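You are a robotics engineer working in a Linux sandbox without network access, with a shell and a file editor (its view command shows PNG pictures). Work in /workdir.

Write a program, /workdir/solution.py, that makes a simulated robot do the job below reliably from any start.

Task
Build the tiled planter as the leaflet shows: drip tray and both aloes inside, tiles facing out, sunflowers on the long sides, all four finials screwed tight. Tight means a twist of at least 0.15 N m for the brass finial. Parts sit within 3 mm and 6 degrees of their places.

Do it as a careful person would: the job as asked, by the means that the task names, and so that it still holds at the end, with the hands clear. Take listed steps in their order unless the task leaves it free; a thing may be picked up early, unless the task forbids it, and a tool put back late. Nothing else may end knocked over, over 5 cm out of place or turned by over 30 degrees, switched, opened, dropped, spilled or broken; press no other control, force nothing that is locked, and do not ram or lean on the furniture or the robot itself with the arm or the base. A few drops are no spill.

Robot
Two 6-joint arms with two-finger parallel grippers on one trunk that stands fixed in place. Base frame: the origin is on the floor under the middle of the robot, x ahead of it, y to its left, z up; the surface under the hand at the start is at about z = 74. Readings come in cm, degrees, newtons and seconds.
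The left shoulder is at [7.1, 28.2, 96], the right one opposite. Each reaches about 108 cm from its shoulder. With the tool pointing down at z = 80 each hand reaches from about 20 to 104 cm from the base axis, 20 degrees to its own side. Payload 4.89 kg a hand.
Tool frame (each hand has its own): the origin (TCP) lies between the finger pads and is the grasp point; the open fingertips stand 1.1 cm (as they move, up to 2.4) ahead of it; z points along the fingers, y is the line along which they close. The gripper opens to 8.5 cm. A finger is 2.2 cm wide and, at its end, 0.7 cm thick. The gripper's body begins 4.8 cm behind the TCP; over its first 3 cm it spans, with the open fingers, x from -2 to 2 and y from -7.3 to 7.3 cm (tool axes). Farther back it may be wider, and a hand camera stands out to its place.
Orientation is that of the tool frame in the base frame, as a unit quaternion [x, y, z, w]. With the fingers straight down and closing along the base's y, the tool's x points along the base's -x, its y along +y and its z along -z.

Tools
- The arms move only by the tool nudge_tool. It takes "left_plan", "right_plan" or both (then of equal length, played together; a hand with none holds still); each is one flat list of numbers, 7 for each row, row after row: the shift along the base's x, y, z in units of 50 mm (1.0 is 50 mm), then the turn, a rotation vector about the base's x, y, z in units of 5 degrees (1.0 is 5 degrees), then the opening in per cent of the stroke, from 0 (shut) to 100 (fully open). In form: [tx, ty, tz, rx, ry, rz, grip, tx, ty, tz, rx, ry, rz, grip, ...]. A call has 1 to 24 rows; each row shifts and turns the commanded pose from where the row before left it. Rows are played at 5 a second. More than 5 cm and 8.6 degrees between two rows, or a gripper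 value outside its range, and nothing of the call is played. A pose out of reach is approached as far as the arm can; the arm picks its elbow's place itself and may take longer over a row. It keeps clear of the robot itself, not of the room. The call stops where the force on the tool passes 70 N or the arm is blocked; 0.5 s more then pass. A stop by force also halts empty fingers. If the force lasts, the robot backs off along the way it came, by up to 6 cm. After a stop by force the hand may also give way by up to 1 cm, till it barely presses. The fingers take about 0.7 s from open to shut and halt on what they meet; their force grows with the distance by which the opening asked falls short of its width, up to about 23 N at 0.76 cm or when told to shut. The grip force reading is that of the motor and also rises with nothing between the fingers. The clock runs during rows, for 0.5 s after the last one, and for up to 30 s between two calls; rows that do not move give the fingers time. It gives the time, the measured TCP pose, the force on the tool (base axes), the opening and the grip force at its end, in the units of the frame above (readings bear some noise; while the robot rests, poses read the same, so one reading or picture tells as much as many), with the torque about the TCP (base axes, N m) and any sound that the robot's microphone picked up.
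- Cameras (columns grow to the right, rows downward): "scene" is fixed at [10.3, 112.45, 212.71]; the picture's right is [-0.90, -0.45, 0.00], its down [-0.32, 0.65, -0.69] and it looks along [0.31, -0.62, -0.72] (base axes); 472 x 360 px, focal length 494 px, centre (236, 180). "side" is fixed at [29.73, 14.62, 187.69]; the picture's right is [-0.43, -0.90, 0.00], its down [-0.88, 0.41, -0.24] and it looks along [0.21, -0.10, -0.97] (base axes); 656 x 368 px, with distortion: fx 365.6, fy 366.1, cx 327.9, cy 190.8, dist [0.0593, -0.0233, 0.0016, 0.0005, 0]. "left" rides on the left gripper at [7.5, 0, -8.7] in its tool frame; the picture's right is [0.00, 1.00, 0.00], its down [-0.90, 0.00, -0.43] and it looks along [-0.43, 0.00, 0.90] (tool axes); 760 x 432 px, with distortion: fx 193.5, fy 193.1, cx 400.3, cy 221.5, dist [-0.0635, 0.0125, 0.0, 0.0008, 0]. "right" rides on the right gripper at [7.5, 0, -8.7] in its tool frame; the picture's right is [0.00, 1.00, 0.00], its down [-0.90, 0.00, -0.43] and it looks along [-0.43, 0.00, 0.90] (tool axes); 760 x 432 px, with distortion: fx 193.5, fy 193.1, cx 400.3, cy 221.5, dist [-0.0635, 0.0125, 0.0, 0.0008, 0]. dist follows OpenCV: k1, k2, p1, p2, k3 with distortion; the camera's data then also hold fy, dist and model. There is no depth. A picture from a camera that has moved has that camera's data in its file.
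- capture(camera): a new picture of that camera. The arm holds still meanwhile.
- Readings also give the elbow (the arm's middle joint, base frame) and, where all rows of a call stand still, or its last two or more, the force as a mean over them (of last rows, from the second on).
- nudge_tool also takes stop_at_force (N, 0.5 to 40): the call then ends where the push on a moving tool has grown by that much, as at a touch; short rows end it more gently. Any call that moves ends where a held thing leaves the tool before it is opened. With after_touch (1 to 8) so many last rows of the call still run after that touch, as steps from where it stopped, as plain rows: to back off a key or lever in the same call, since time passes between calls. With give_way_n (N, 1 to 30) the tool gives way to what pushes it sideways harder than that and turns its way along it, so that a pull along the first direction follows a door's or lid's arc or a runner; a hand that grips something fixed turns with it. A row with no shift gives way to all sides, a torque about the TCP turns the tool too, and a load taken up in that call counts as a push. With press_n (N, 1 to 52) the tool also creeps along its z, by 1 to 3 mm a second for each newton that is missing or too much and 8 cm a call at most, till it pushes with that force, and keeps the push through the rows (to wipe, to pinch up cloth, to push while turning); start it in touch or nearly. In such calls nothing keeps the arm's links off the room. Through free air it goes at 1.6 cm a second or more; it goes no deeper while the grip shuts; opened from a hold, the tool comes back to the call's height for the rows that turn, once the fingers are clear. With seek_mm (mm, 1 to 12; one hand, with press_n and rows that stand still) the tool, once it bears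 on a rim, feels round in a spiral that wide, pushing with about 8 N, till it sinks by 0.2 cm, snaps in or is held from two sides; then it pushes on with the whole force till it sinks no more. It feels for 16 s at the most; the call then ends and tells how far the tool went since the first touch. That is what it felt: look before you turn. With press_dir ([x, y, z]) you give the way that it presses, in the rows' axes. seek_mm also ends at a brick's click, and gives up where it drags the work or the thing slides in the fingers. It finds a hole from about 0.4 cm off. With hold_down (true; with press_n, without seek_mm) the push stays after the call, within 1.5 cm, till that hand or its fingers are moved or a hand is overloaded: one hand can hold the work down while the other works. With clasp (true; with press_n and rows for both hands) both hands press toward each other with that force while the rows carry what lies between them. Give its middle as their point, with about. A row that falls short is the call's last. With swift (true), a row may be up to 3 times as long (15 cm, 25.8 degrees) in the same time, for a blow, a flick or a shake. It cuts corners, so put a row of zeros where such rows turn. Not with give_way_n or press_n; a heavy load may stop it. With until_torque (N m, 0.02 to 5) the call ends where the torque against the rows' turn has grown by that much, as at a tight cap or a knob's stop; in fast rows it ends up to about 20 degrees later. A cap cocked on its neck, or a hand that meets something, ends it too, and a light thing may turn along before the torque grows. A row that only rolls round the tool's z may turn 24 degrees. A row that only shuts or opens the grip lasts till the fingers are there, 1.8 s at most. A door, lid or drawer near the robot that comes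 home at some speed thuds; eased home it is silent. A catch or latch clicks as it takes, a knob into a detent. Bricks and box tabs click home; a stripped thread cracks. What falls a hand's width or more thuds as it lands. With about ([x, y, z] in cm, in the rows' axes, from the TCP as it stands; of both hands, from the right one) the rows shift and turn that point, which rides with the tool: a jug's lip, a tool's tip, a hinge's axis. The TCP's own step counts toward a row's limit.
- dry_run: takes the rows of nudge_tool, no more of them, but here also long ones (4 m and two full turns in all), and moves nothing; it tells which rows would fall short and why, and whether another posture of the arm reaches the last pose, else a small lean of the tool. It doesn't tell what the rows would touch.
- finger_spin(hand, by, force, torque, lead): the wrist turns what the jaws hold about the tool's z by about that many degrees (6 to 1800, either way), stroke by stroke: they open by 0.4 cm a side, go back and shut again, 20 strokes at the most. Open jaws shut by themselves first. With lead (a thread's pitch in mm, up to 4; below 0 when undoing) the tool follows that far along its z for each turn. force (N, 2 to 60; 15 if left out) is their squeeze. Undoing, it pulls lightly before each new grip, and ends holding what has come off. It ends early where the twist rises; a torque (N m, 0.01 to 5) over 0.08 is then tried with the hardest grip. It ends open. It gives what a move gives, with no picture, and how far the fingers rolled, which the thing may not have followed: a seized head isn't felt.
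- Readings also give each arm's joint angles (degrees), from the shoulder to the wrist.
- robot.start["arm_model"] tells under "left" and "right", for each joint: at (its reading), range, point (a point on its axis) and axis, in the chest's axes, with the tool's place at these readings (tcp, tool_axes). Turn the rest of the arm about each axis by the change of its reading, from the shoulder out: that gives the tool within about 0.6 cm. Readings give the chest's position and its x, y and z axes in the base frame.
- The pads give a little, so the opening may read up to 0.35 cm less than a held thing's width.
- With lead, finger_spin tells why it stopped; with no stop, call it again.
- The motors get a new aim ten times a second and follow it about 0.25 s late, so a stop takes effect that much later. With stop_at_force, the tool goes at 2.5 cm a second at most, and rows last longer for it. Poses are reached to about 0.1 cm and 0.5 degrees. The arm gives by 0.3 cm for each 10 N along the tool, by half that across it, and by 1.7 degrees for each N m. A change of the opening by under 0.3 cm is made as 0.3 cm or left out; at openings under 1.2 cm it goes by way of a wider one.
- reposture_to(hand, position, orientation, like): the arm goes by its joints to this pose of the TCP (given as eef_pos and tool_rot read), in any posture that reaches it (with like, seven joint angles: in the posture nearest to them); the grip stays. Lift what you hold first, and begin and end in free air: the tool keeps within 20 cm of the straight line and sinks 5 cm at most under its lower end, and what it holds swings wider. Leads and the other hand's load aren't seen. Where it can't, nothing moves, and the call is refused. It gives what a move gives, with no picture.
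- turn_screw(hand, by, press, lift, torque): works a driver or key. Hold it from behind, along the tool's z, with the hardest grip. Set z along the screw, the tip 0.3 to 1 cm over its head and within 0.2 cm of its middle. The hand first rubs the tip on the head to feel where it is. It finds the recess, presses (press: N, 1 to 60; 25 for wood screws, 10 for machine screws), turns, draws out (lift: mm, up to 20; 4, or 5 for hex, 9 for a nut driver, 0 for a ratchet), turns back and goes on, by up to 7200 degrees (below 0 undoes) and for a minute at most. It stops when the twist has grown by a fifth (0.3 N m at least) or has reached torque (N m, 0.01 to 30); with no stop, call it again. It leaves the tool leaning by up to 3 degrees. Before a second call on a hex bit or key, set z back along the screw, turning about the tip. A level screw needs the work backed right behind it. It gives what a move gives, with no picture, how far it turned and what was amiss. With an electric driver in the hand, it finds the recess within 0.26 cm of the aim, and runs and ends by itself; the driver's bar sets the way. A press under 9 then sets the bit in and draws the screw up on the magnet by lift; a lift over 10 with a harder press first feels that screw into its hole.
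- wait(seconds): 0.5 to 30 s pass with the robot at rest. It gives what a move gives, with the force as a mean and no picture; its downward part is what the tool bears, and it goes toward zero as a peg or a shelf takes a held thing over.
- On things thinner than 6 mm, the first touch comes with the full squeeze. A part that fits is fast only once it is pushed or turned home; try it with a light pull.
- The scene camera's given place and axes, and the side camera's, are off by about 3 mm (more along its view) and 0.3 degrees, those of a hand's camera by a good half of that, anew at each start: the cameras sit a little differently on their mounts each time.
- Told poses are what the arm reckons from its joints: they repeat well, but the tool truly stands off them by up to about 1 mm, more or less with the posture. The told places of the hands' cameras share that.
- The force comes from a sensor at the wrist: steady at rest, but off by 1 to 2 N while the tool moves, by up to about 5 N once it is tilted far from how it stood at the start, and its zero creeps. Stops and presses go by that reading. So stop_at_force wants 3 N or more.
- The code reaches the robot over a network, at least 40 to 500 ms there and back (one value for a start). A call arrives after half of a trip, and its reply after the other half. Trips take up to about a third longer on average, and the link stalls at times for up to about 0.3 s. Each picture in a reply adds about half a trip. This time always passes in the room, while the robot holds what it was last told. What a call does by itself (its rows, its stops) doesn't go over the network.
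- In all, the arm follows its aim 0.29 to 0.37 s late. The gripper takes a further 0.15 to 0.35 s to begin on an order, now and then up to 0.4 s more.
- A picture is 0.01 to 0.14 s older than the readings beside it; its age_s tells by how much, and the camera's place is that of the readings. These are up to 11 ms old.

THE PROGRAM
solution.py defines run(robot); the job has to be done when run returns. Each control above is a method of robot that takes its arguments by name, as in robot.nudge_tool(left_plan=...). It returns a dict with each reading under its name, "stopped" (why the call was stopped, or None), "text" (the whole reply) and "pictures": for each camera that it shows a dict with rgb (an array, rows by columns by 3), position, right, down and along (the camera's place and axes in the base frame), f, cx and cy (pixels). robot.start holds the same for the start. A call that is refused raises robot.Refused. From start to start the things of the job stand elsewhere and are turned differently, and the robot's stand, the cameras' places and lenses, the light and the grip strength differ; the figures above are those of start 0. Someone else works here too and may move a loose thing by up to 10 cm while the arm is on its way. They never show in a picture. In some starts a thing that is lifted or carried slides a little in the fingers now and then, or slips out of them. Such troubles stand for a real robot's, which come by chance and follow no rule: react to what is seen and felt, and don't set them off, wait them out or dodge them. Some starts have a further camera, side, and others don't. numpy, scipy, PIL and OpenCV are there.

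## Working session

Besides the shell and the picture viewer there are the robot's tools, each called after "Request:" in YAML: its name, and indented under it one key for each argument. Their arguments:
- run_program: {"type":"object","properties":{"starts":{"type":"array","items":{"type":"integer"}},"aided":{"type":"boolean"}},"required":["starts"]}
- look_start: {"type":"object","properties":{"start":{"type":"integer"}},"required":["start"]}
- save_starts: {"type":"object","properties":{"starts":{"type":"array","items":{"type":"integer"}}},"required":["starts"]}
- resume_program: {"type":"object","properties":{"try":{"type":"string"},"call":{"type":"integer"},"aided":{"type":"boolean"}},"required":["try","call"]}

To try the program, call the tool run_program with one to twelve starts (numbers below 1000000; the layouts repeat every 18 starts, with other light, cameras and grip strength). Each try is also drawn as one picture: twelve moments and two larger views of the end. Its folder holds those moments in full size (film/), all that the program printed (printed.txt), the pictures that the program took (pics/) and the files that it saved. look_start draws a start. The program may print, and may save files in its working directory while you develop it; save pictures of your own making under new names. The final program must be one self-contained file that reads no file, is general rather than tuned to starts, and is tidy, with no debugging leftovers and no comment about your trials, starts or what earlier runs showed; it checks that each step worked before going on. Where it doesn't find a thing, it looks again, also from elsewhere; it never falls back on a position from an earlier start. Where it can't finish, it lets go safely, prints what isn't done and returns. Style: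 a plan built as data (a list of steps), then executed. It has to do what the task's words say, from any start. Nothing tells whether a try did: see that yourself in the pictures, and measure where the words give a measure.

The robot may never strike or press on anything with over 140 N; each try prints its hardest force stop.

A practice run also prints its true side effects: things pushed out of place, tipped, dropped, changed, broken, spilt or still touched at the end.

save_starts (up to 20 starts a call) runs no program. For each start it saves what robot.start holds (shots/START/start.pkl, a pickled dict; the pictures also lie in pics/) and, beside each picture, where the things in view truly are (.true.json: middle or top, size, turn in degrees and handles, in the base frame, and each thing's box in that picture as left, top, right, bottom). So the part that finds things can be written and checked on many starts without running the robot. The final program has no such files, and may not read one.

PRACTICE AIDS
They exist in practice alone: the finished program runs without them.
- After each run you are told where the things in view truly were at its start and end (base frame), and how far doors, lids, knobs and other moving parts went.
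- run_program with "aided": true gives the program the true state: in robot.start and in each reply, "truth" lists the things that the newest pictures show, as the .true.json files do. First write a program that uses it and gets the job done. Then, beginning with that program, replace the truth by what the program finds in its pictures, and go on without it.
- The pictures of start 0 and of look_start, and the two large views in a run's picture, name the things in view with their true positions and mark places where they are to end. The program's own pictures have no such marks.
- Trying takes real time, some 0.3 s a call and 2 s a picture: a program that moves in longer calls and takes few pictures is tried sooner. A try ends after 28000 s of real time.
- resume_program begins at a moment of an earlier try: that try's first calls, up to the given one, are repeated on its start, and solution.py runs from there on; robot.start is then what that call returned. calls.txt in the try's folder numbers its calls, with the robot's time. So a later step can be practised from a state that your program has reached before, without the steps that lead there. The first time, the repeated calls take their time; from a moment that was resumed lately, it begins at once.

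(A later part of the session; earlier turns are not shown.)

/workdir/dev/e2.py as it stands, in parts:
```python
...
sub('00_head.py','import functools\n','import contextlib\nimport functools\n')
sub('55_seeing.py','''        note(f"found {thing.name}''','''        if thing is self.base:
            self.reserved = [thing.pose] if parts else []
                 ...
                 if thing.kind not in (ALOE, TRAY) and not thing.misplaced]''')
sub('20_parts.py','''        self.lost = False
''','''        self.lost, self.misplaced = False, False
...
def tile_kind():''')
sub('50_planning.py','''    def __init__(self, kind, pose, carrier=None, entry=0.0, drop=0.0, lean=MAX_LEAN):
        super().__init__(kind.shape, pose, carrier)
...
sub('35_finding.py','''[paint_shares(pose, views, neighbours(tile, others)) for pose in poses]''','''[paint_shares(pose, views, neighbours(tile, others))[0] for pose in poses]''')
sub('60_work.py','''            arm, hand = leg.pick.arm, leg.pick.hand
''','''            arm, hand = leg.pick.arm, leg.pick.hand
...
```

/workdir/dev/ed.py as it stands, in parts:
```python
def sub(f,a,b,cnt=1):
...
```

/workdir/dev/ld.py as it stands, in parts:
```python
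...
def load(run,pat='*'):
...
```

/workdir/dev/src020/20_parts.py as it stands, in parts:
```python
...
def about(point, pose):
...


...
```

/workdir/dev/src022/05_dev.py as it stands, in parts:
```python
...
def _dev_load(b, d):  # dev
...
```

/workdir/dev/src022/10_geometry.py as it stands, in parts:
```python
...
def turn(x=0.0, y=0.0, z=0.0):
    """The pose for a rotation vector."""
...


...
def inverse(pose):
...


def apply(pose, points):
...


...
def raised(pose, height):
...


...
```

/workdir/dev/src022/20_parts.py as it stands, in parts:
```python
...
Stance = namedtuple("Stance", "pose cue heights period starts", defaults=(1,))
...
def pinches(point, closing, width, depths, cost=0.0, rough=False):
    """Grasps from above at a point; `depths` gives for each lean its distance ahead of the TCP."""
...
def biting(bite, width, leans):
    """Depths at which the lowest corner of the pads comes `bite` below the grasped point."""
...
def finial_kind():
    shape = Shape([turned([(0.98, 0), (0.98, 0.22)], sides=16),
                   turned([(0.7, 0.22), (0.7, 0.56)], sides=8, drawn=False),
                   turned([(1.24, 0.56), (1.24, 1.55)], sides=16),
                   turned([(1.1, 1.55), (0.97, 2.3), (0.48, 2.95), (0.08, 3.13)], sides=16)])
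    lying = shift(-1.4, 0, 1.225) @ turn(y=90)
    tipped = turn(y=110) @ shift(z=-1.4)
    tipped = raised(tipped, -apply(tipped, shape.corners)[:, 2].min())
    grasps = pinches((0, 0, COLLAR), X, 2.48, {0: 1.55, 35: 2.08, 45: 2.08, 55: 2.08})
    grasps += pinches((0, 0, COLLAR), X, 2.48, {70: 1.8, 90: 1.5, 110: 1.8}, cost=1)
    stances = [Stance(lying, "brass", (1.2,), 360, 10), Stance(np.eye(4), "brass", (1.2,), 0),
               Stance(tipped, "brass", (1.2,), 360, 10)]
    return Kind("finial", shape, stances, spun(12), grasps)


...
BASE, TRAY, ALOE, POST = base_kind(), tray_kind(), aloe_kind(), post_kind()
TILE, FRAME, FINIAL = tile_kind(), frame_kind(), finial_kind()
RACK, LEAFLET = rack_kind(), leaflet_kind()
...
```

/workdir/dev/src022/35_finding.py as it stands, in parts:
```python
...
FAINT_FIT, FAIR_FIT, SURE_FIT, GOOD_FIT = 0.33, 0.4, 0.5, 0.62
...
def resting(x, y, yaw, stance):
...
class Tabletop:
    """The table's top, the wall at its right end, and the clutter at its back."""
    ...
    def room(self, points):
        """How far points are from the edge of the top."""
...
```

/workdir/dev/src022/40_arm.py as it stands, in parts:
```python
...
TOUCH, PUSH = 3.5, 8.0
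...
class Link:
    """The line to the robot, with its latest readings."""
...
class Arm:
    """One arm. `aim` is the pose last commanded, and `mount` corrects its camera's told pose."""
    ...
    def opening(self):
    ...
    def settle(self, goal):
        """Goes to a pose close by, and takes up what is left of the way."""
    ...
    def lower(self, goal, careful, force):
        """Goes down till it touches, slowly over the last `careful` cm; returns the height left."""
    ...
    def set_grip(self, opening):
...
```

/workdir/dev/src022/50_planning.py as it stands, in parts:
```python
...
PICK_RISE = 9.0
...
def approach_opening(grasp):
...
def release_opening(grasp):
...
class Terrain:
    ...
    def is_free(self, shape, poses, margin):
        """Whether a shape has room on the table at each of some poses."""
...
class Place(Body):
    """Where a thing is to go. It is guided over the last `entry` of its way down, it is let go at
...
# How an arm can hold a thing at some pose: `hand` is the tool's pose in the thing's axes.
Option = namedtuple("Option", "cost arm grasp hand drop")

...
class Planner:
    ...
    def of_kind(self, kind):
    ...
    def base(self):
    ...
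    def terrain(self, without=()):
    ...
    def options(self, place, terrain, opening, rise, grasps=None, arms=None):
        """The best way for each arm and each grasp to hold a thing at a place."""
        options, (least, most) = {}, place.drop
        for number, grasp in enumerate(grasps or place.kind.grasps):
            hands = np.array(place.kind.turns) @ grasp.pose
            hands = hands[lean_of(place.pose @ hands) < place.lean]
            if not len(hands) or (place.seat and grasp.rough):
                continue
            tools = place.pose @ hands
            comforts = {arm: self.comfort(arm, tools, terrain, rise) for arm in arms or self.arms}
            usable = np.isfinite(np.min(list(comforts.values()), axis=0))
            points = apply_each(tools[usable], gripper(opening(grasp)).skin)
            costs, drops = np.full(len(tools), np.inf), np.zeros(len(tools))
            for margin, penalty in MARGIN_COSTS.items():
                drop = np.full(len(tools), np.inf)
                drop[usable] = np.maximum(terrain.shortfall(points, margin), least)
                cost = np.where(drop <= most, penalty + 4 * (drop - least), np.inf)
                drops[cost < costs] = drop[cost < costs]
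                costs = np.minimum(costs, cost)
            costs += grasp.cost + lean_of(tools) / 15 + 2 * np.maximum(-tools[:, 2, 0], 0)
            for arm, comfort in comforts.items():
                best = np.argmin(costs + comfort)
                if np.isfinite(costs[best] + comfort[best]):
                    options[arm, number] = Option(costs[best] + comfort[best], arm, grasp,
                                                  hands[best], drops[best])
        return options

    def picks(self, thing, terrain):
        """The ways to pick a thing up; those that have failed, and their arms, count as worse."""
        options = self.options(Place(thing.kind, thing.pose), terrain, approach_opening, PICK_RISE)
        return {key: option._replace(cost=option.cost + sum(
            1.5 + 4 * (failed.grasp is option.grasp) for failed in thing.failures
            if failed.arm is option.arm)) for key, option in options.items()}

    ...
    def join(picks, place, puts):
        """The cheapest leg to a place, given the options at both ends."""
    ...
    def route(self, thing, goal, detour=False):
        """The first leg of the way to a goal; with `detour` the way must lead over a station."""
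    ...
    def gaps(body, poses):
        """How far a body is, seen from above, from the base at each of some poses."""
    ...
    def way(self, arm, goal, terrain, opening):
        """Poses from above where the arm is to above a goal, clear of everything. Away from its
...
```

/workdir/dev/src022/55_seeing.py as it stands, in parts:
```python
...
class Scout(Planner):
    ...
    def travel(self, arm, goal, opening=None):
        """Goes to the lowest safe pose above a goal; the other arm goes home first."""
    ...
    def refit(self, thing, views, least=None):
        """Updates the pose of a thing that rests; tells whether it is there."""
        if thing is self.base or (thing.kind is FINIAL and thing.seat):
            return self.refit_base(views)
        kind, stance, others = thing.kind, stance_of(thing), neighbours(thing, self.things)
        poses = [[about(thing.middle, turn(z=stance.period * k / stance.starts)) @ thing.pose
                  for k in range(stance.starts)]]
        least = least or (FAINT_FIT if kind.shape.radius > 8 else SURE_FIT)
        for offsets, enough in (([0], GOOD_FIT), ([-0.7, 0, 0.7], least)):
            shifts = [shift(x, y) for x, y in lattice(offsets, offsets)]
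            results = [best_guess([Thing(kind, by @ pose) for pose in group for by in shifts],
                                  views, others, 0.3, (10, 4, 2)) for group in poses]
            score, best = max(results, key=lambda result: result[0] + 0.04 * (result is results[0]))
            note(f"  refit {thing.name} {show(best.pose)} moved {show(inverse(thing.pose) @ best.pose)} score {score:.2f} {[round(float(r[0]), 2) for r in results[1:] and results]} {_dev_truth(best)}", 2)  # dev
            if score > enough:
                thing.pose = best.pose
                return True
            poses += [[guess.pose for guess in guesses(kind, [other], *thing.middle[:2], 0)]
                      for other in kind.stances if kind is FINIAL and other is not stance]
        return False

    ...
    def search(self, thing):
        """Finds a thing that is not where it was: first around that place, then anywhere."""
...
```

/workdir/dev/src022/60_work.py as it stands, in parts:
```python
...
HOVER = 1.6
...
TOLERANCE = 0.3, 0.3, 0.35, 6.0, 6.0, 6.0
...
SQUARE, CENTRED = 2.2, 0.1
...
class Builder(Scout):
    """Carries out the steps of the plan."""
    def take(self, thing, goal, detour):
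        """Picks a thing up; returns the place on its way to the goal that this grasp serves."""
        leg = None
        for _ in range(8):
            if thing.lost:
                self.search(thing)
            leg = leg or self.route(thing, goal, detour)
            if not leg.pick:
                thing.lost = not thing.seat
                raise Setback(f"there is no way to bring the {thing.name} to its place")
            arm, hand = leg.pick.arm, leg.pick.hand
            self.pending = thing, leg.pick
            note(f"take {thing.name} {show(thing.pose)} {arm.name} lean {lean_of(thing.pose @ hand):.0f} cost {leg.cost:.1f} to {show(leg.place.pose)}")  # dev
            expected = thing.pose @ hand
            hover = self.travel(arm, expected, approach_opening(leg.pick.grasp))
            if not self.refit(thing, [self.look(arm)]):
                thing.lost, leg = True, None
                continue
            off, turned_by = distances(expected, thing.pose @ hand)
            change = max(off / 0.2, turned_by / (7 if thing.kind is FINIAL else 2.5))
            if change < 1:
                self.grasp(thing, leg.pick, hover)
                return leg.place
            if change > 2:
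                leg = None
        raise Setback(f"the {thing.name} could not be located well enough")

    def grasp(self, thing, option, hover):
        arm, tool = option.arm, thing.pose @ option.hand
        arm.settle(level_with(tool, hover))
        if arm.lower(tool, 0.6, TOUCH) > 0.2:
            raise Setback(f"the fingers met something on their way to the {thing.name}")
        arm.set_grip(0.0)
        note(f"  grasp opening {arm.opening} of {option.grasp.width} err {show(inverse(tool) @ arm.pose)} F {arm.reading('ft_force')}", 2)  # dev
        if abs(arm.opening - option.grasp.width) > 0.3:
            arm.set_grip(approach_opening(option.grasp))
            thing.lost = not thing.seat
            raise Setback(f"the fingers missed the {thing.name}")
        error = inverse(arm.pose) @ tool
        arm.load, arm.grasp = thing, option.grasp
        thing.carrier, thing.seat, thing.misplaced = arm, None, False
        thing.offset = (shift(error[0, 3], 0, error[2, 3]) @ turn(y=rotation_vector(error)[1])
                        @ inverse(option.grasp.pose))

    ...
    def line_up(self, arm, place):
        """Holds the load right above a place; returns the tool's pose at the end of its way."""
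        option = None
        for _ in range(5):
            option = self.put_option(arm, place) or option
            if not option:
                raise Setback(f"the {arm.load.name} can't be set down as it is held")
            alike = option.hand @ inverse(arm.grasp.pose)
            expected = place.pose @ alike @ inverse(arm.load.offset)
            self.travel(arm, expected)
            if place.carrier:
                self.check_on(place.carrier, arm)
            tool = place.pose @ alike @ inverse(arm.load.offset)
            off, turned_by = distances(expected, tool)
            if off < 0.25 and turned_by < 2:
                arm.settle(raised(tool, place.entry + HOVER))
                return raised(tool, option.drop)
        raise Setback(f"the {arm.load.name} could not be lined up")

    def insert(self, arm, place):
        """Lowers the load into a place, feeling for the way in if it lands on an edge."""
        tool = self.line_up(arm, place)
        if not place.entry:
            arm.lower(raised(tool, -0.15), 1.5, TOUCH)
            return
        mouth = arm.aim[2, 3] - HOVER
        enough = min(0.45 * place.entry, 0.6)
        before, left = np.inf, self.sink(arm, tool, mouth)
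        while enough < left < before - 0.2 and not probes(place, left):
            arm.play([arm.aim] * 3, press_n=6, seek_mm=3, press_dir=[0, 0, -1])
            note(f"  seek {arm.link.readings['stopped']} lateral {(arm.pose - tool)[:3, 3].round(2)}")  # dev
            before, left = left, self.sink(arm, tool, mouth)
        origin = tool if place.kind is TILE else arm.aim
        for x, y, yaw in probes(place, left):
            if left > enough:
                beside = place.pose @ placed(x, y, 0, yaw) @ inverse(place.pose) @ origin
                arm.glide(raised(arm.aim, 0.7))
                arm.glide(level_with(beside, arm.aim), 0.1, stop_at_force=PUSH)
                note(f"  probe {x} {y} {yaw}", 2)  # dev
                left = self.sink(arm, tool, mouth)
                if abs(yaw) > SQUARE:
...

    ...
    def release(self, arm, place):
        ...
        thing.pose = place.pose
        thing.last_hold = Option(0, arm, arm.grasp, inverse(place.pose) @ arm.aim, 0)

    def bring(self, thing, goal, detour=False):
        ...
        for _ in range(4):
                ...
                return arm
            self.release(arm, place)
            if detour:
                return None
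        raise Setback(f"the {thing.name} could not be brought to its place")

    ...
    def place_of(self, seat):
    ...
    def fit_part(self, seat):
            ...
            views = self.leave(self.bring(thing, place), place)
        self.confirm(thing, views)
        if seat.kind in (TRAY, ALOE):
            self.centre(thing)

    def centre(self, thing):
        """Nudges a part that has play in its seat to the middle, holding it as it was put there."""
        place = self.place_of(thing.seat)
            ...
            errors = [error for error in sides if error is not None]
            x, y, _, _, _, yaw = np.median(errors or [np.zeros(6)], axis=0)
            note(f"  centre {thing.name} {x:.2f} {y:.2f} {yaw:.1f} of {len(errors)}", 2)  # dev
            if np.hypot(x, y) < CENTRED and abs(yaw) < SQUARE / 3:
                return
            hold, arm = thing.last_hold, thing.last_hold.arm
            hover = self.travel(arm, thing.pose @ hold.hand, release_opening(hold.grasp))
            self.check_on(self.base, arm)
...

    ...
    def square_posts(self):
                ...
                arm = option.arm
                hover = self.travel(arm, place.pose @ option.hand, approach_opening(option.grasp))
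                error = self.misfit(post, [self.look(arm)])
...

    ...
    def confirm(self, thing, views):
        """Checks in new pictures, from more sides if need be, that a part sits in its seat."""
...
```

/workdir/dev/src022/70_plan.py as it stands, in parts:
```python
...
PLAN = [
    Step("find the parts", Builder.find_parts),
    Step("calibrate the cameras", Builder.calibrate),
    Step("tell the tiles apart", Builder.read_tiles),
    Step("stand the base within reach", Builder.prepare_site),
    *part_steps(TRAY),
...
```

```bash
cd /workdir; grep -n "_FIT.*=" src/*.py | head -3; for k in tray frame; do echo $k; cat runs/02[02]_start*/log.txt | grep "refit $k" | sed -E 's/.*score ([0-9.]+).*/\1/' | sort -n | tr '\n' ' '; echo; done; sed -n 365,385p runs/022_start73/log.txt | cut -c1-230; echo; grep -h "misfit tray\|centre tray\|SETBACK fit tray" runs/022_start75/log.txt | cut -c1-200; python3 dev/er.py 022
```

```text
src/35_finding.py:21:FAINT_FIT, FAIR_FIT, SURE_FIT, GOOD_FIT = 0.33, 0.4, 0.5, 0.62
tray
0.34 0.34 0.35 0.35 0.35 0.36 0.49 0.49 0.50 0.51 0.51 0.51 0.52 0.52 0.52 0.52 0.52 0.52 0.52 0.52 0.53 0.54 0.55 0.55 0.55 0.55 0.55 0.55 0.56 0.56 0.56 0.56 0.56 0.56 0.56 0.57 0.57 0.57 0.57 0.57 0.57 0.57 0.57 0.58 0.58 0.58 0.58 0.58 0.58 0.58 0.58 0.58 0.59 0.59 0.59 0.59 0.59 0.59 0.60 0.60 0.60 0.60 0.60 0.60 0.60 0.60 0.60 0.60 0.60 0.60 0.61 0.61 0.61 0.61 0.61 0.61 0.61 0.62 0.62 0.62 0.62 0.62 0.62 0.62 0.63 0.63 0.63 0.64 0.64 0.65 0.67 0.67 0.67 0.67 0.67 0.67 0.67 0.68 0.68 0.68 0.68 0.68 0.68 0.69 0.69 0.69 0.70 0.70 0.74 0.78 
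frame
0.42 0.42 0.43 0.44 0.44 0.44 0.44 0.44 0.44 0.44 0.45 0.45 0.46 0.46 0.47 0.47 0.47 0.48 0.48 0.48 0.49 0.49 0.49 0.49 0.49 0.49 0.49 0.49 0.49 0.49 0.49 0.50 0.50 0.50 0.50 0.50 0.51 0.51 0.52 0.52 0.52 0.52 0.52 0.52 0.54 0.54 0.56 0.56 0.56 0.56 0.56 0.56 0.56 0.56 0.57 0.58 0.58 0.58 0.59 0.60 0.61 0.61 0.62 0.62 0.63 0.64 0.65 0.65 0.65 0.66 0.66 0.66 0.66 0.67 0.67 0.67 0.67 0.68 0.68 0.69 0.70 0.70 0.71 0.74 0.74 0.74 
[595 c224 p57]     left nudge [] t532.2 [67.96, -21.98, 84.91][46.0, 173.9, 0.0] o2.41 F[-0.1, -0.7, 0.0] M[0.12, -0.02, 0.0]   TRUTH d[0.09, -0.09, 1.91] yaw 0 tilt 1/0
[596 c225 p57]     left nudge [] t533.7 [67.96, -21.99, 84.9][46.0, 173.8, 0.0] o2.41 F[-0.1, -0.7, -0.4] M[0.12, -0.02, -0.02]   TRUTH d[0.1, -0.01, 1.9] yaw 0 tilt 1/0
[598 c226 p57]     left nudge ['stop_'] t535.2 [68.0, -22.01, 84.31][46.0, 173.8, 0.0] o2.41 F[-0.3, -1.2, 1.1] M[0.17, -0.07, 0.01] stopped in row 4 (left hand): the force on the tool changed by as much as was asked  TRUTH d[0.14
[599 c227 p57]     left nudge [] t536.9 [68.0, -22.0, 84.31][46.0, 173.8, -0.2] o2.92 F[-0.5, -0.7, -0.1] M[0.12, -0.08, 0.01]   TRUTH d[0.14, -0.03, 1.91] yaw 0 tilt 0/0
[600 c228 p57]     left nudge [] t538.1 [67.98, -21.99, 85.62][46.0, 173.8, -0.2] o2.92 F[-0.5, -0.8, -0.8] M[0.13, -0.09, -0.02]   
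[601 c229 p57]     left nudge [] t540.0 [67.98, -21.98, 86.33][46.0, 173.8, -0.2] o5.0 F[0.0, -0.6, -0.6] M[0.11, -0.01, -0.01]   
[602 c230 p58]   refit post [67.85, -22.25, 74.0][-0.0, -0.0, -119.4] moved [0.29, -0.01, 0.0][0.0, 0.0, 0.2] score 0.83 [] TRUTH d[-0.05, -0.25, 0.0] yaw 1 tilt 0/0
[603 c230 p58] take post [67.85, -22.25, 74.0][-0.0, -0.0, -119.4] right lean 0 cost 1.4 to [75.08, -10.45, 75.83][0.0, 0.0, 60.2]
[607 c231 p58]     left nudge [] t546.9 [46.85, 40.35, 107.0][-1.6, -179.5, 0.4] o5.0 F[0.1, -1.0, -0.3] M[0.17, -0.01, -0.01]   
[608 c232 p58]     left nudge [] t548.2 [45.95, 42.98, 107.91][0.0, 180.0, -0.2] o5.0 F[-0.6, -0.1, 0.1] M[0.04, -0.12, -0.01]   
[611 c233 p58]     right nudge [] t551.9 [67.87, -22.16, 85.4][45.9, 173.9, 0.0] o4.18 F[-1.2, 0.0, 0.2] M[0.01, -0.17, 0.04]   
[612 c234 p59]   refit post [67.99, -22.24, 74.0][-0.0, -0.0, -119.5] moved [-0.08, 0.11, 0.0][0.0, 0.0, -0.1] score 0.78 [] TRUTH d[0.09, -0.24, 0.0] yaw 0 tilt 0/0
[613 c235 p59]     right nudge ['stop_'] t553.4 [67.97, -22.14, 85.5][45.9, 173.9, 0.0] o4.18 F[-0.7, -0.1, -0.3] M[0.03, -0.08, 0.04]   
[613 c236 p59]     right nudge ['stop_'] t554.7 [67.97, -22.14, 85.51][45.9, 173.9, 0.0] o4.18 F[-1.0, -0.1, -0.2] M[0.02, -0.13, 0.05]   
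[614 c237 p59]     right nudge ['stop_'] t555.9 [68.07, -22.23, 85.53][45.9, 173.9, 0.0] o4.18 F[-1.2, 0.0, 0.5] M[0.0, -0.14, 0.04]   
[616 c238 p59]     right nudge ['stop_'] t558.8 [68.0, -22.23, 82.37][45.9, 173.9, 0.0] o4.18 F[-0.4, -0.2, 0.1] M[0.05, -0.04, 0.06]   
[618 c239 p59]     right nudge [] t560.6 [68.0, -22.23, 82.39][45.9, 173.9, 0.0] o2.41 F[-0.2, -0.2, -0.1] M[0.02, 0.01, 0.06]   
[618 c239 p59]   grasp opening 2.41 of 2.4 err [-0.01, 0.01, 0.02][-0.0, -0.1, 0.0] F [-0.2 -0.2 -0.1]
[620 c240 p59]     right nudge [] t562.2 [67.97, -22.23, 84.89][-45.8, -173.8, 0.2] o2.41 F[-0.7, 0.0, 0.0] M[0.03, -0.1, 0.04]   TRUTH d[0.14, -0.23, 0.0] yaw 0 tilt 0/0
[622 c241 p59]     right nudge [] t564.4 [75.06, -10.39, 96.73][46.4, 173.8, -0.2] o2.41 F[-0.6, -0.7, 0.3] M[0.11, -0.08, 0.04]   TRUTH d[0.15, -0.19, -0.06] yaw 0 tilt 0/0
[623 c242 p60]   base [75.8, -0.25, 74.0][0.0, 0.0, 60.1] moved [0.06, -0.13, 0.0][0.0, 0.0, -0.1] score 0.64 support 810 TRUTH d[0.1, -0.25, 0.05] yaw 0 tilt 0/0

[376 c112 p27]   misfit tray [0.16, -0.36, -0.03][0.2, -0.2, -0.4] score [0.63, 0.56, 0.35, 0.3] support 457 TRUTH d[-0.01, 0.12, 0.03] yaw 0 tilt 0/0
[380 c114 p28]   misfit tray [0.16, -0.37, -0.03][0.2, -0.2, -0.4] score [0.6, 0.51, 0.32, 0.29] support 813 TRUTH d[-0.01, 0.12, 0.03] yaw 0 tilt 0/0
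[384 c116 p29]   misfit tray [0.17, -0.36, -0.04][0.5, -0.2, -0.4] score [0.57, 0.5, 0.39, 0.3] support 1182 TRUTH d[-0.01, 0.12, 0.03] yaw 0 tilt 0/0
[391 c119 p30]   misfit tray [0.17, -0.35, -0.05][0.6, -0.2, -0.3] score [0.55, 0.52, 0.38, 0.28] support 1523 TRUTH d[-0.01, 0.12, 0.03] yaw 0 tilt 0/0
[391 c119 p30] SETBACK fit tray 1 of 1: the tray does not sit right 
[453 c155 p35]   misfit tray [0.11, -0.34, -0.06][0.1, -0.1, -0.2] score [0.63, 0.54, 0.35, 0.31] support 463 TRUTH d[0.06, 0.14, 0.03] yaw -0 tilt 0/0
[457 c157 p36]   misfit tray [0.11, -0.35, -0.06][0.1, -0.2, -0.1] score [0.6, 0.51, 0.31, 0.28] support 825 TRUTH d[0.05, 0.13, 0.03] yaw -0 tilt 0/0
[461 c159 p37]   misfit tray [0.11, -0.34, -0.07][0.4, -0.4, -0.1] score [0.57, 0.53, 0.34, 0.29] support 1186 TRUTH d[0.05, 0.13, 0.03] yaw -0 tilt 0/0
[469 c162 p38]   misfit tray [0.1, -0.34, -0.08][0.5, -0.4, -0.2] score [0.55, 0.52, 0.34, 0.28] support 1522 TRUTH d[0.05, 0.13, 0.03] yaw -0 tilt 0/0
[469 c162 p38] SETBACK fit tray 1 of 1: the tray does not sit right 
[528 c199 p43]   misfit tray [0.1, -0.28, -0.06][-0.0, -0.1, -0.1] score [0.63, 0.56, 0.34, 0.32] support 460 TRUTH d[-0.02, 0.03, 0.03] yaw -0 tilt 0/0
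[534 c202 p44]   misfit tray [0.1, 0.01, 0.03][-0.9, -0.0, -0.5] score [0.57, 0.53, 0.34, 0.39] support 318 TRUTH d[-0.02, 0.07, 0.03] yaw -0 tilt 0/0
[537 c204 p45]   misfit tray [0.1, 0.01, 0.01][0.2, 0.0, -0.2] score [0.65, 0.61, 0.52, 0.47] support 337 TRUTH d[-0.04, 0.01, 0.03] yaw -0 tilt 0/0
[541 c206 p46]   misfit tray [0.14, -0.12, -0.4][1.6, -2.8, -1.2] score [0.61, 0.56, 0.34, 0.35] support 323 TRUTH d[0.01, 0.03, 0.03] yaw -0 tilt 0/0
[545 c208 p47]   misfit tray [0.18, 0.01, -0.03][-0.1, -2.0, -0.1] score [0.55, 0.54, 0.54, 0.46] support 341 TRUTH d[-0.01, 0.06, 0.03] yaw 0 tilt 0/0
[545 c208 p47]   centre tray 0.12 0.01 -0.4 of 4
[565 c223 p49]   misfit tray [0.0, -0.1, -0.37][-2.0, -2.3, 1.2] score [0.59, 0.55, 0.35, 0.41] support 321 TRUTH d[0.17, -0.04, 0.03] yaw -0 tilt 0/0
[568 c225 p50]   misfit tray [-0.02, 0.07, -0.01][0.1, -0.4, 0.2] score [0.64, 0.6, 0.56, 0.38] support 343 TRUTH d[0.17, -0.08, 0.03] yaw -0 tilt 0/0
[572 c227 p51]   misfit tray [-0.0, -0.07, -0.41][1.2, -2.5, -0.8] score [0.59, 0.58, 0.35, 0.33] support 323 TRUTH d[0.2, -0.04, 0.03] yaw -0 tilt 0/0
[576 c229 p52]   misfit tray [0.3, 0.08, -0.07][-0.1, -0.0, 0.1] score [0.69, 0.65, 0.5, 0.44] support 337 TRUTH d[0.19, -0.08, 0.03] yaw 0 tilt 0/0
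[576 c229 p52]   centre tray 0.00 0.00 0.2 of 4
022_start67 tray (-0.06 -0.04) aloe (-0.09 -0.04) (-0.11 -0.09) post 6 max 0.10 3° tile 6 max 0.11 1°
022_start68 tray (-0.00 -0.04) aloe (-0.07 -0.01) (-0.00 +0.00) post 6 max 0.15 3° tile 6 max 0.17 1°
022_start69 tray (+0.03 +0.02) aloe (+0.04 -0.12) (+0.03 -0.05) post 6 max 0.08 1° tile 6 max 0.14 1°
022_start70 tray (+0.02 -0.04) aloe (+0.00 +0.00) (-0.09 -0.04) post 6 max 0.12 2° tile 6 max 0.17 0°
022_start71 tray (+0.08 -0.08) aloe (-0.00 -0.01) (+0.08 +0.06) post 6 max 0.09 2° tile 6 max 0.15 1°
022_start72 tray (-0.01 -0.00) aloe (+0.09 +0.06) (-0.11 +0.04) post 6 max 0.09 4° tile 6 max 0.14 1°
022_start73 tray (-0.07 -0.04) aloe (-0.00 +0.01) (+0.03 +0.01) post 6 max 0.14 2° tile 6 max 0.17 1°
022_start74 tray (+0.03 +0.12) aloe (+0.04 +0.03) (-0.04 +0.08) post 6 max 0.06 2° tile 6 max 0.13 0°
022_start75 tray (+0.07 -0.06) aloe (+0.07 +0.09) (-0.03 -0.11) post 6 max 0.11 2° tile 6 max 0.12 1°
022_start76 tray (-0.04 -0.00) aloe (+0.06 +0.01) (+0.05 +0.09) post 6 max 0.11 2° tile 6 max 0.11 1°
022_start77 tray (-0.05 -0.03) aloe (-0.03 +0.05) (+0.04 +0.08) post 6 max 0.10 2° tile 6 max 0.14 1°
022_start78 tray (+0.04 -0.08) aloe (+0.13 +0.15) (+0.01 -0.00) post 6 max 0.08 1° tile 6 max 0.10 0°
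tray mean [ 0.002 -0.023] rms [0.048 0.057] max 0.12
aloe mean [0.003 0.012] rms [0.064 0.067] max 0.2
post mean [-0.003 -0.   ] rms [0.043 0.046] max 0.15
tile mean [ 0.005 -0.01 ] rms [0.066 0.059] max 0.17
```

```bash
cd /workdir; grep "refit tray.*score 0.3" runs/02[02]_start*/log.txt | cut -c1-220; cat runs/02[12]_start*/log.txt | grep "  centre " | sed -E 's/.*centre ([a-z]+).* of ([0-9])/\1 \2/' | sort | uniq -c; grep -B12 -A3 "SETBACK.*held thing" runs/022_start70/log.txt | cut -c1-240
```

```text
runs/022_start71/log.txt:[311 c77 p24]   refit tray [69.33, -27.07, 74.0][0.0, 0.0, 92.0] moved [0.34, -0.5, 0.0][0.0, 0.0, 0.4] score 0.34 [] TRUTH d[6.23, 0.03, 0.0] yaw -0 tilt 0/0
runs/022_start71/log.txt:[311 c77 p24]   refit tray [69.3, -26.31, 74.0][0.0, 0.0, 92.1] moved [1.11, -0.49, 0.0][0.0, 0.0, 0.5] score 0.34 [] TRUTH d[6.2, 0.79, 0.0] yaw 0 tilt 0/0
runs/022_start71/log.txt:[314 c79 p25]   refit tray [69.29, -26.61, 74.0][0.0, 0.0, 92.0] moved [-0.31, 0.02, 0.0][0.0, 0.0, -0.1] score 0.35 [] TRUTH d[6.19, 0.49, 0.0] yaw 0 tilt 0/0
runs/022_start71/log.txt:[314 c79 p25]   refit tray [69.32, -27.36, 74.0][0.0, 0.0, 91.9] moved [-1.05, 0.02, 0.0][0.0, 0.0, -0.1] score 0.36 [] TRUTH d[6.22, -0.26, 0.0] yaw -0 tilt 0/0
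runs/022_start71/log.txt:[317 c81 p26]   refit tray [69.32, -27.48, 74.0][0.0, 0.0, 92.0] moved [-0.12, -0.0, 0.0][0.0, 0.0, 0.1] score 0.35 [] TRUTH d[6.22, -0.38, 0.0] yaw 0 tilt 0/0
runs/022_start71/log.txt:[317 c81 p26]   refit tray [69.31, -27.17, 74.0][0.0, 0.0, 92.1] moved [0.18, -0.0, 0.0][0.0, 0.0, 0.1] score 0.35 [] TRUTH d[6.21, -0.07, 0.0] yaw 0 tilt 0/0
     66 aloe 4
     27 tray 4
[1889 c547 p115]     left nudge [] t1455.9 [45.04, 8.57, 80.69][40.8, 140.1, -12.9] o3.03 F[2.0, 0.3, -2.1] M[-0.13, 0.06, -0.12]   
[1891 c548 p115]     left nudge [] t1458.9 [45.97, 8.01, 80.53][50.5, 172.5, -0.4] o4.15 F[2.4, -0.1, -0.7] M[0.01, 0.35, -0.01]   
[1892 c549 p116]   refit finial [46.14, 8.02, 74.0][0.0, 0.0, 57.6] moved [0.09, -0.11, 0.0][0.0, 0.0, 0.0] score 0.70 [] 
[1893 c550 p116]     left nudge ['stop_'] t1460.8 [46.19, 8.02, 80.51][-50.5, -172.6, -0.2] o4.15 F[1.5, -0.5, -0.9] M[0.06, 0.22, 0.0]   
[1894 c551 p116]     left nudge ['stop_'] t1462.1 [46.2, 8.01, 80.52][-50.5, -172.6, -0.2] o4.15 F[2.0, -0.7, -1.0] M[0.1, 0.28, 0.0]   
[1895 c552 p116]     left nudge ['stop_'] t1463.6 [46.16, 7.99, 80.61][49.9, 173.0, 0.2] o4.15 F[2.1, -0.4, -1.0] M[0.06, 0.3, 0.0]   
[1898 c553 p116]     left nudge ['stop_'] t1467.0 [46.13, 8.05, 76.62][49.9, 173.0, 0.2] o4.15 F[2.1, -0.5, -0.2] M[0.06, 0.3, 0.01]   
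[1900 c554 p116]     left nudge [] t1469.0 [46.13, 8.04, 76.63][49.7, 172.9, -0.2] o2.41 F[2.4, -1.3, -0.1] M[0.14, 0.35, 0.01]   
[1900 c554 p116]   grasp opening 2.41 of 2.48 err [0.02, 0.01, -0.03][0.1, -0.1, -0.4] F [ 2.4 -1.3 -0.1]
[1903 c555 p116]     left nudge [] t1471.1 [46.15, 8.02, 79.47][49.7, 172.9, -0.2] o0.0 F[1.2, 0.0, 4.8] M[0.11, 0.36, -0.01] stopped in row 3 (left hand): the held thing left the tool  
[1903 c555 p116] SETBACK screw on finial 2 of 4: the finial slipped out of the fingers 
[1904 c556 p116]     left nudge [] t1472.3 [46.15, 8.01, 80.39][49.7, 172.9, -0.2] o0.0 F[2.4, -0.8, -1.2] M[0.11, 0.34, -0.01] stopped in row 2 (left hand): the held thing left the tool  
[1904 c556 p116] SETBACK screw on finial 2 of 4: the left arm was stopped: stopped in row 2 (left hand): the held thing left the tool; the commanded pose is now the measured one 
[1906 c557 p116]     left nudge [] t1474.9 [46.11, 8.01, 98.03][0.0, 180.0, 0.2] o8.53 F[2.3, -0.7, -1.1] M[0.11, 0.32, 0.0]   
[1910 c559 p117]     left nudge [] t1480.4 [46.1, 7.99, 98.02][155.9, 89.8, 0.0] o8.53 F[2.2, -0.8, -1.0] M[0.12, 0.31, 0.0]   
[1916 c561 p118]     left nudge [] t1486.7 [46.15, 8.0, 98.02][-51.5, 172.4, -0.2] o8.53 F[2.6, -0.6, -1.3] M[0.09, 0.37, -0.01]   
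```

```bash
cd /workdir/dev; cat > /tmp/e1.py <<'EOF'
from ed import *
sub('60_work.py','enough = min(0.45 * place.entry, 0.6)','enough = min(0.45 * place.entry, 0.3 if place.kind is FRAME else 0.6)')
sub('50_planning.py','''Option = namedtuple("Option", "cost arm grasp hand drop")''','''Option = namedtuple("Option", "cost arm grasp hand opening drop")''')
sub('50_planning.py','''                                                  hands[best], drops[best])''','''                                                  hands[best], opening(grasp), drops[best])''')
sub('50_planning.py','''        """The ways to pick a thing up; those that have failed, and their arms, count as worse."""
        options = self.options(Place(thing.kind, thing.pose), terrain, approach_opening, PICK_RISE)
''','''        """The ways to pick a thing up, in a tight spot with the fingers barely open. Those that
        have failed, and their arms, count as worse."""
        place = Place(thing.kind, thing.pose)
        options = (self.options(place, terrain, approach_opening, PICK_RISE)
                   or self.options(place, terrain, release_opening, PICK_RISE))
''')
sub('60_work.py','hover = self.travel(arm, expected, approach_opening(leg.pick.grasp))','hover = self.travel(arm, expected, leg.pick.opening)')
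sub('60_work.py','''        if arm.lower(tool, 0.6, TOUCH) > 0.2:
            raise''','''        if arm.lower(tool, 0.6, TOUCH) > 0.2:
            thing.lost = not thing.seat
            raise''')
sub('60_work.py','arm.set_grip(approach_opening(option.grasp))','arm.set_grip(option.opening)')
sub('60_work.py','thing.last_hold = Option(0, arm, arm.grasp, inverse(place.pose) @ arm.aim, 0)','thing.last_hold = Option(0, arm, arm.grasp, inverse(place.pose) @ arm.aim, arm.grip, 0)')
sub('60_work.py','hover = self.travel(arm, thing.pose @ hold.hand, release_opening(hold.grasp))','hover = self.travel(arm, thing.pose @ hold.hand, hold.opening)')
sub('60_work.py','hover = self.travel(arm, place.pose @ option.hand, approach_opening(option.grasp))','hover = self.travel(arm, place.pose @ option.hand, option.opening)')
sub('60_work.py','''                arm.settle(raised(tool, place.entry + HOVER))
''','')
sub('60_work.py','''                return raised(tool, option.drop)
''','''                return tool, option.drop
''')
sub('60_work.py','''        """Holds the load right above a place; returns the tool's pose at the end of its way."""''','''        """Carries the load over a place; returns the tool's pose that puts it right there, and the
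        height above that at which it is let go."""''')
sub('60_work.py','''        tool = self.line_up(arm, place)
        if not place.entry:
            arm.lower(raised(tool, -0.15), 1.5, TOUCH)
            return
        mouth = arm.aim[2, 3] - HOVER
''','''        tool, drop = self.line_up(arm, place)
        if not place.entry:
            arm.lower(raised(tool, drop - 0.15), 2.5, TOUCH)
            return
        arm.settle(raised(tool, place.entry + HOVER))
        tool, mouth = raised(tool, drop), tool[2, 3] + place.entry
''')
sub('55_seeing.py','least = least or (FAINT_FIT if kind.shape.radius > 8 else SURE_FIT)','least = least or (FAINT_FIT if kind in (FRAME, RACK) else FAIR_FIT if kind is TRAY else SURE_FIT)')
sub('60_work.py','''        self.confirm(thing, views)
        if seat.kind in (TRAY, ALOE):
            self.centre(thing)
''','''        if seat.kind not in (TRAY, ALOE) or not self.centre(thing):
            self.confirm(thing, views)
''')
sub('60_work.py','''        """Nudges a part that has play in its seat to the middle, holding it as it was put there."""''','''        """Nudges a part that has play in its seat to the middle, holding it as it was put there;
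        tells whether it is then seen there."""''')
sub('60_work.py','''            x, y, _, _, _, yaw = np.median(errors or [np.zeros(6)], axis=0)
''','''            x, y, z, _, _, yaw = np.median(errors, axis=0) if len(errors) > 2 else [np.inf] * 6
''')
sub('60_work.py','''            if np.hypot(x, y) < CENTRED and abs(yaw) < SQUARE / 3:
                return
''','''            if np.hypot(x, y) > 2 * TOLERANCE[0] or z > TOLERANCE[2]:
                break
            if np.hypot(x, y) < CENTRED and abs(yaw) < SQUARE / 3:
                return True
''')
sub('60_work.py','''            self.release(arm, place)
        self.confirm(thing, [])

    def leave''','''            self.release(arm, place)
        return False

    def leave''')
sub('20_parts.py','''    stances = [Stance(lying, "brass"''','''    askew = pinches((0, 0, 1.5), X, 3.1, biting(0.9, 3.1, (0, 30)), cost=10, rough=True)
    grasps += [grasp._replace(pose=about((0, 0, 1.5), turn(y=yaw) @ turn(x=90)) @ grasp.pose)
               for grasp in askew for yaw in (45, 90, 135)]
    stances = [Stance(lying, "brass"''')
EOF
cp /tmp/e1.py . && python3 e1.py; rm e1.py; grep -n "def fit_part" -A14 ../src/60_work.py
```

```text
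234:    def fit_part(self, seat):
235-        if not self.reserved:
236-            self.prepare_site()
237-        thing, place, views = self.occupant(seat), self.place_of(seat), []
238-        if thing and thing.misplaced:
239-            self.bring(thing, place, detour=True)
240-        if not self.occupant(seat):
241-            thing = self.supply(seat)
242-            views = self.leave(self.bring(thing, place), place)
243-        if seat.kind not in (TRAY, ALOE) or not self.centre(thing):
244-            self.confirm(thing, views)
245-
246-    def centre(self, thing):
247-        """Nudges a part that has play in its seat to the middle, holding it as it was put there;
248-        tells whether it is then seen there."""
```

```bash
cd /workdir/dev; cat > dz.py <<'EOF'
# dead zones: random resting poses near the base, share with a pick / a route
import os; os.chdir('/tmp')
from lib import *
def state(run,step):
    d=_pk.load(open(f'/workdir/runs/{run}/step{step:02d}.pkl','rb')); top,model=_pk.load(open(f'/workdir/runs/{run}/top.pkl','rb'))
    class R: start={**d['read'],'arm_model':model}
    link=Link(R); b=Builder([Arm(link,n) for n in ('left','right')]); _dev_load(b,d)
    b.tabletop=Tabletop.__new__(Tabletop); b.tabletop.__dict__=top
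    return b
if __name__=='__main__':
    run,step,kn,N=sys.argv[1],int(sys.argv[2]),sys.argv[3],int(sys.argv[4]); full=len(sys.argv)>5
    b=state(run,step); kind={'finial':FINIAL,'post':POST,'tile':TILE,'aloe':ALOE,'tray':TRAY,'frame':FRAME}[kn]
    t=next(x for x in b.of_kind(kind) if not x.seat); rng=np.random.default_rng(0); res=[]
    seat=PLAN[step].arguments[0]; st=kind.stances[0 if kind in (FINIAL,TRAY,FRAME) else 1]
    while len(res)<N:
        p=apply(b.base.pose,[rng.uniform(-24,24),rng.uniform(-20,20),0]); t.pose=resting(p[0],p[1],rng.uniform(0,360),st)
        g=b.gaps(t,[b.base.pose])[0]; ter=b.terrain([t])
        if not 0.05<g<8 or not ter.is_free(kind.shape,[t.pose],0.05)[0] or b.tabletop.room(t.corners).min()<0: continue
        t0=time.time(); ok=bool(b.route(t,b.place_of(seat)).pick) if full else bool(b.picks(t,ter)); res.append((g,ok,time.time()-t0))
    r=np.array(res); print(run,kn,' '.join(f'{lo}-{lo+1}: {r[(r[:,0]>=lo)&(r[:,0]<lo+1),1].mean():.2f}' for lo in range(8)),'t %.2f max %.1f'%(r[:,2].mean(),r[:,2].max()))
EOF
export OMP_NUM_THREADS=1 OPENBLAS_NUM_THREADS=1; (python3 dz.py 022_start78 25 finial 200; python3 dz.py 022_start68 23 finial 200;  python3 dz.py 022_start78 18 tile 200 ) & (python3 dz.py 022_start78 11 post 200; python3 dz.py 022_start68 9 post 200; python3 dz.py 022_start68 15 tile 200;python3 dz.py 022_start68 6 aloe 100); wait
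```

```text
Traceback (most recent call last):
Traceback (most recent call last):
  File "/workdir/dev/dz.py", line 12, in <module>
    b=state(run,step); kind={'finial':FINIAL,'post':POST,'tile':TILE,'aloe':ALOE,'tray':TRAY,'frame':FRAME}[kn]
  File "/workdir/dev/dz.py", line 5, in state
    d=_pk.load(open(f'/workdir/runs/{run}/step{step:02d}.pkl','rb')); top,model=_pk.load(open(f'/workdir/runs/{run}/top.pkl','rb'))
      ^^^
NameError: name '_pk' is not defined
  File "/workdir/dev/dz.py", line 12, in <module>
    b=state(run,step); kind={'finial':FINIAL,'post':POST,'tile':TILE,'aloe':ALOE,'tray':TRAY,'frame':FRAME}[kn]
  File "/workdir/dev/dz.py", line 5, in state
    d=_pk.load(open(f'/workdir/runs/{run}/step{step:02d}.pkl','rb')); top,model=_pk.load(open(f'/workdir/runs/{run}/top.pkl','rb'))
      ^^^
NameError: name '_pk' is not defined
Traceback (most recent call last):
  File "/workdir/dev/dz.py", line 12, in <module>
    b=state(run,step); kind={'finial':FINIAL,'post':POST,'tile':TILE,'aloe':ALOE,'tray':TRAY,'frame':FRAME}[kn]
  File "/workdir/dev/dz.py", line 5, in state
    d=_pk.load(open(f'/workdir/runs/{run}/step{step:02d}.pkl','rb')); top,model=_pk.load(open(f'/workdir/runs/{run}/top.pkl','rb'))
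      ^^^
NameError: name '_pk' is not defined
Traceback (most recent call last):
  File "/workdir/dev/dz.py", line 12, in <module>
    b=state(run,step); kind={'finial':FINIAL,'post':POST,'tile':TILE,'aloe':ALOE,'tray':TRAY,'frame':FRAME}[kn]
  File "/workdir/dev/dz.py", line 5, in state
    d=_pk.load(open(f'/workdir/runs/{run}/step{step:02d}.pkl','rb')); top,model=_pk.load(open(f'/workdir/runs/{run}/top.pkl','rb'))
      ^^^
NameError: name '_pk' is not defined
Traceback (most recent call last):
  File "/workdir/dev/dz.py", line 12, in <module>
    b=state(run,step); kind={'finial':FINIAL,'post':POST,'tile':TILE,'aloe':ALOE,'tray':TRAY,'frame':FRAME}[kn]
  File "/workdir/dev/dz.py", line 5, in state
    d=_pk.load(open(f'/workdir/runs/{run}/step{step:02d}.pkl','rb')); top,model=_pk.load(open(f'/workdir/runs/{run}/top.pkl','rb'))
      ^^^
NameError: name '_pk' is not defined
Traceback (most recent call last):
  File "/workdir/dev/dz.py", line 12, in <module>
    b=state(run,step); kind={'finial':FINIAL,'post':POST,'tile':TILE,'aloe':ALOE,'tray':TRAY,'frame':FRAME}[kn]
  File "/workdir/dev/dz.py", line 5, in state
    d=_pk.load(open(f'/workdir/runs/{run}/step{step:02d}.pkl','rb')); top,model=_pk.load(open(f'/workdir/runs/{run}/top.pkl','rb'))
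      ^^^
NameError: name '_pk' is not defined
Traceback (most recent call last):
  File "/workdir/dev/dz.py", line 12, in <module>
    b=state(run,step); kind={'finial':FINIAL,'post':POST,'tile':TILE,'aloe':ALOE,'tray':TRAY,'frame':FRAME}[kn]
  File "/workdir/dev/dz.py", line 5, in state
    d=_pk.load(open(f'/workdir/runs/{run}/step{step:02d}.pkl','rb')); top,model=_pk.load(open(f'/workdir/runs/{run}/top.pkl','rb'))
      ^^^
NameError: name '_pk' is not defined
```

```bash
cd /workdir/dev; sed -i 's/^from lib import \*/from lib import *\nimport pickle as _pk/' dz.py
export OMP_NUM_THREADS=1 OPENBLAS_NUM_THREADS=1; (python3 dz.py 022_start78 25 finial 200; python3 dz.py 022_start68 23 finial 200;  python3 dz.py 022_start78 18 tile 200 ) 2>&1 | tail -8 & (python3 dz.py 022_start78 11 post 200; python3 dz.py 022_start68 9 post 200; python3 dz.py 022_start68 15 tile 200;python3 dz.py 022_start68 6 aloe 100) 2>&1 | tail -8; wait
```

```text
NameError: name '_dev_load' is not defined
Traceback (most recent call last):
  File "/workdir/dev/dz.py", line 13, in <module>
    b=state(run,step); kind={'finial':FINIAL,'post':POST,'tile':TILE,'aloe':ALOE,'tray':TRAY,'frame':FRAME}[kn]
  File "/workdir/dev/dz.py", line 8, in state
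    link=Link(R); b=Builder([Arm(link,n) for n in ('left','right')]); _dev_load(b,d)
                                                                      ^^^^^^^^^
NameError: name '_dev_load' is not defined
NameError: name '_dev_load' is not defined
Traceback (most recent call last):
  File "/workdir/dev/dz.py", line 13, in <module>
    b=state(run,step); kind={'finial':FINIAL,'post':POST,'tile':TILE,'aloe':ALOE,'tray':TRAY,'frame':FRAME}[kn]
  File "/workdir/dev/dz.py", line 8, in state
    link=Link(R); b=Builder([Arm(link,n) for n in ('left','right')]); _dev_load(b,d)
                                                                      ^^^^^^^^^
NameError: name '_dev_load' is not defined
```

```bash
cd /workdir/dev; sed -i 's/^from lib import \*/exec(open("\/workdir\/dev\/lib.py").read())/' dz.py
export OMP_NUM_THREADS=1 OPENBLAS_NUM_THREADS=1; (python3 dz.py 022_start78 25 finial 200; python3 dz.py 022_start68 23 finial 200;  python3 dz.py 022_start78 18 tile 200 ) 2>&1 | tail -4 & (python3 dz.py 022_start78 11 post 200; python3 dz.py 022_start68 9 post 200; python3 dz.py 022_start68 15 tile 200;python3 dz.py 022_start68 6 aloe 100) 2>&1 | tail -4; wait
```

```text
022_start78 post 0-1: 0.60 1-2: 0.65 2-3: 0.87 3-4: 0.92 4-5: 0.96 5-6: 0.88 6-7: 1.00 7-8: 0.96 t 0.06 max 0.1
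022_start68 post 0-1: 0.71 1-2: 0.79 2-3: 0.96 3-4: 1.00 4-5: 1.00 5-6: 0.96 6-7: 0.91 7-8: 0.92 t 0.05 max 0.1
022_start68 tile 0-1: 0.77 1-2: 0.88 2-3: 0.90 3-4: 0.79 4-5: 0.89 5-6: 0.75 6-7: 0.86 7-8: 0.96 t 0.03 max 0.1
022_start68 aloe 0-1: 0.56 1-2: 0.67 2-3: 0.64 3-4: 0.79 4-5: 1.00 5-6: 0.83 6-7: 1.00 7-8: 1.00 t 0.06 max 0.1
022_start78 finial 0-1: 0.94 1-2: 1.00 2-3: 0.97 3-4: 0.97 4-5: 1.00 5-6: 1.00 6-7: 1.00 7-8: 1.00 t 0.12 max 0.3
022_start68 finial 0-1: 0.93 1-2: 1.00 2-3: 0.94 3-4: 1.00 4-5: 1.00 5-6: 1.00 6-7: 1.00 7-8: 1.00 t 0.12 max 0.2
022_start78 tile 0-1: 0.58 1-2: 0.71 2-3: 0.68 3-4: 0.62 4-5: 0.75 5-6: 0.88 6-7: 0.88 7-8: 0.91 t 0.03 max 0.1
```

```bash
cd /workdir; cat > dev/sl.py <<'EOF'
import re,glob,sys,numpy as np
for f in sorted(g for p in sys.argv[1:] for g in glob.glob(f'/workdir/runs/{p}_start*/log.txt')):
    L=open(f).read().split('\n'); base=None
    for i,l in enumerate(L):
        m=re.search(r'\]   base \[([-\d.]+), ([-\d.]+)',l)
        if m: base=np.array(m.groups(),float)
        if 'SETBACK' in l and 'slipped' in l:
            g=max(j for j in range(i) if '  grasp opening' in L[j]); t=max(j for j in range(i) if '] take ' in L[j])
            T=lambda s: float(re.search(r' t([\d.]+) ',s).group(1)); P=lambda s: np.array(re.search(r' t[\d.]+ \[([-\d.]+), ([-\d.]+), ([-\d.]+)',s).groups(),float)
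            n=max(j for j in range(i) if ' nudge ' in L[j]); row=re.search(r'row (\d+)',L[n])
            fo=next((L[j] for j in range(i,len(L)) if '] found ' in L[j]),'')
            fp=re.search(r'at \[([-\d.]+), ([-\d.]+), ([-\d.]+)',fo); fp=np.array(fp.groups(),float) if fp else np.zeros(3)
            to=np.array(re.search(r' to \[([-\d.]+), ([-\d.]+)',L[t]).groups(),float)
            print(f.split('/')[-2][4:], re.search(r'the (.*) slipped',l).group(1)[-6:], 'dt %.1f'%(T(L[n])-T(L[g-1])), 'row',row and row.group(1),'moved %.0f up %.0f togo %.0f'%(np.linalg.norm((P(L[n])-P(L[g-1]))[:2]),(P(L[n])-P(L[g-1]))[2],np.linalg.norm(P(L[n])[:2]-to)),'landed %.0f from hand, z %.1f, %.0f from base'%(np.linalg.norm(fp[:2]-P(L[n])[:2]),fp[2]-74,np.linalg.norm(fp[:2]-base) if base is not None else -1))
EOF
python3 dev/sl.py 016 020 022
```

```text
start32 aloe dt 4.8 row 13 moved 16 up 14 togo 4 landed 24 from hand, z 2.0, 32 from base
start34 post dt 1.6 row 3 moved 0 up 2 togo 39 landed 0 from hand, z 0.0, 38 from base
start37 y tile dt 1.3 row 3 moved 0 up 4 togo 11 landed 2 from hand, z 0.8, 20 from base
start37 frame dt 3.0 row 6 moved 12 up 15 togo 33 landed 6 from hand, z 0.0, 39 from base
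start39 post dt 1.6 row 3 moved 0 up 3 togo 27 landed 0 from hand, z 0.0, 31 from base
start39 finial dt 4.2 row 11 moved 2 up 4 togo 1 landed 15 from hand, z 1.2, 31 from base
start39 finial dt 1.8 row 4 moved 0 up 6 togo 34 landed 2 from hand, z 0.0, 20 from base
start42 finial dt 1.8 row 3 moved 0 up 2 togo 11 landed 1 from hand, z 0.0, 18 from base
start42 finial dt 1.7 row 3 moved 0 up 3 togo 23 landed 3 from hand, z 0.0, 17 from base
start57 r tile dt 1.4 row 3 moved 0 up 4 togo 16 landed 0 from hand, z 0.8, 22 from base
start57 finial dt 3.0 row 6 moved 1 up 4 togo 0 landed 2 from hand, z 1.7, 29 from base
start58 finial dt 3.5 row 6 moved 13 up 16 togo 24 landed 14 from hand, z 0.0, 26 from base
start59 post dt 1.6 row 5 moved 0 up 7 togo 37 landed 0 from hand, z 0.0, 28 from base
start59 post dt 1.6 row 3 moved 0 up 3 togo 41 landed 0 from hand, z 0.0, 44 from base
start59 y tile dt 1.6 row 3 moved 0 up 4 togo 13 landed 2 from hand, z 0.8, 21 from base
start59 finial dt 3.4 row 6 moved 13 up 16 togo 15 landed 11 from hand, z 1.2, 18 from base
start62 r tile dt 1.7 row 3 moved 0 up 4 togo 25 landed 0 from hand, z 0.8, 31 from base
start62 frame dt 3.8 row 6 moved 11 up 15 togo 22 landed 6 from hand, z 0.0, 28 from base
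start66 tray dt 3.9 row 8 moved 13 up 15 togo 14 landed 7 from hand, z 0.0, 21 from base
start66 finial dt 5.8 row 18 moved 11 up 7 togo 3 landed 7 from hand, z 1.2, 18 from base
start67 y tile dt 1.4 row 3 moved 0 up 4 togo 18 landed 0 from hand, z 0.8, 19 from base
start70 finial dt 2.1 row 3 moved 0 up 3 togo 15 landed 0 from hand, z 0.0, 20 from base
start73 post dt 3.4 row 5 moved 11 up 15 togo 27 landed 7 from hand, z 0.0, 35 from base
start78 finial dt 3.4 row 5 moved 1 up 4 togo 3 landed 3 from hand, z 1.2, 21 from base
start78 finial dt 4.8 row 14 moved 1 up 4 togo 1 landed 12 from hand, z 1.2, 21 from base
start78 finial dt 4.8 row 14 moved 1 up 4 togo 1 landed 8 from hand, z 1.2, 11 from base
```

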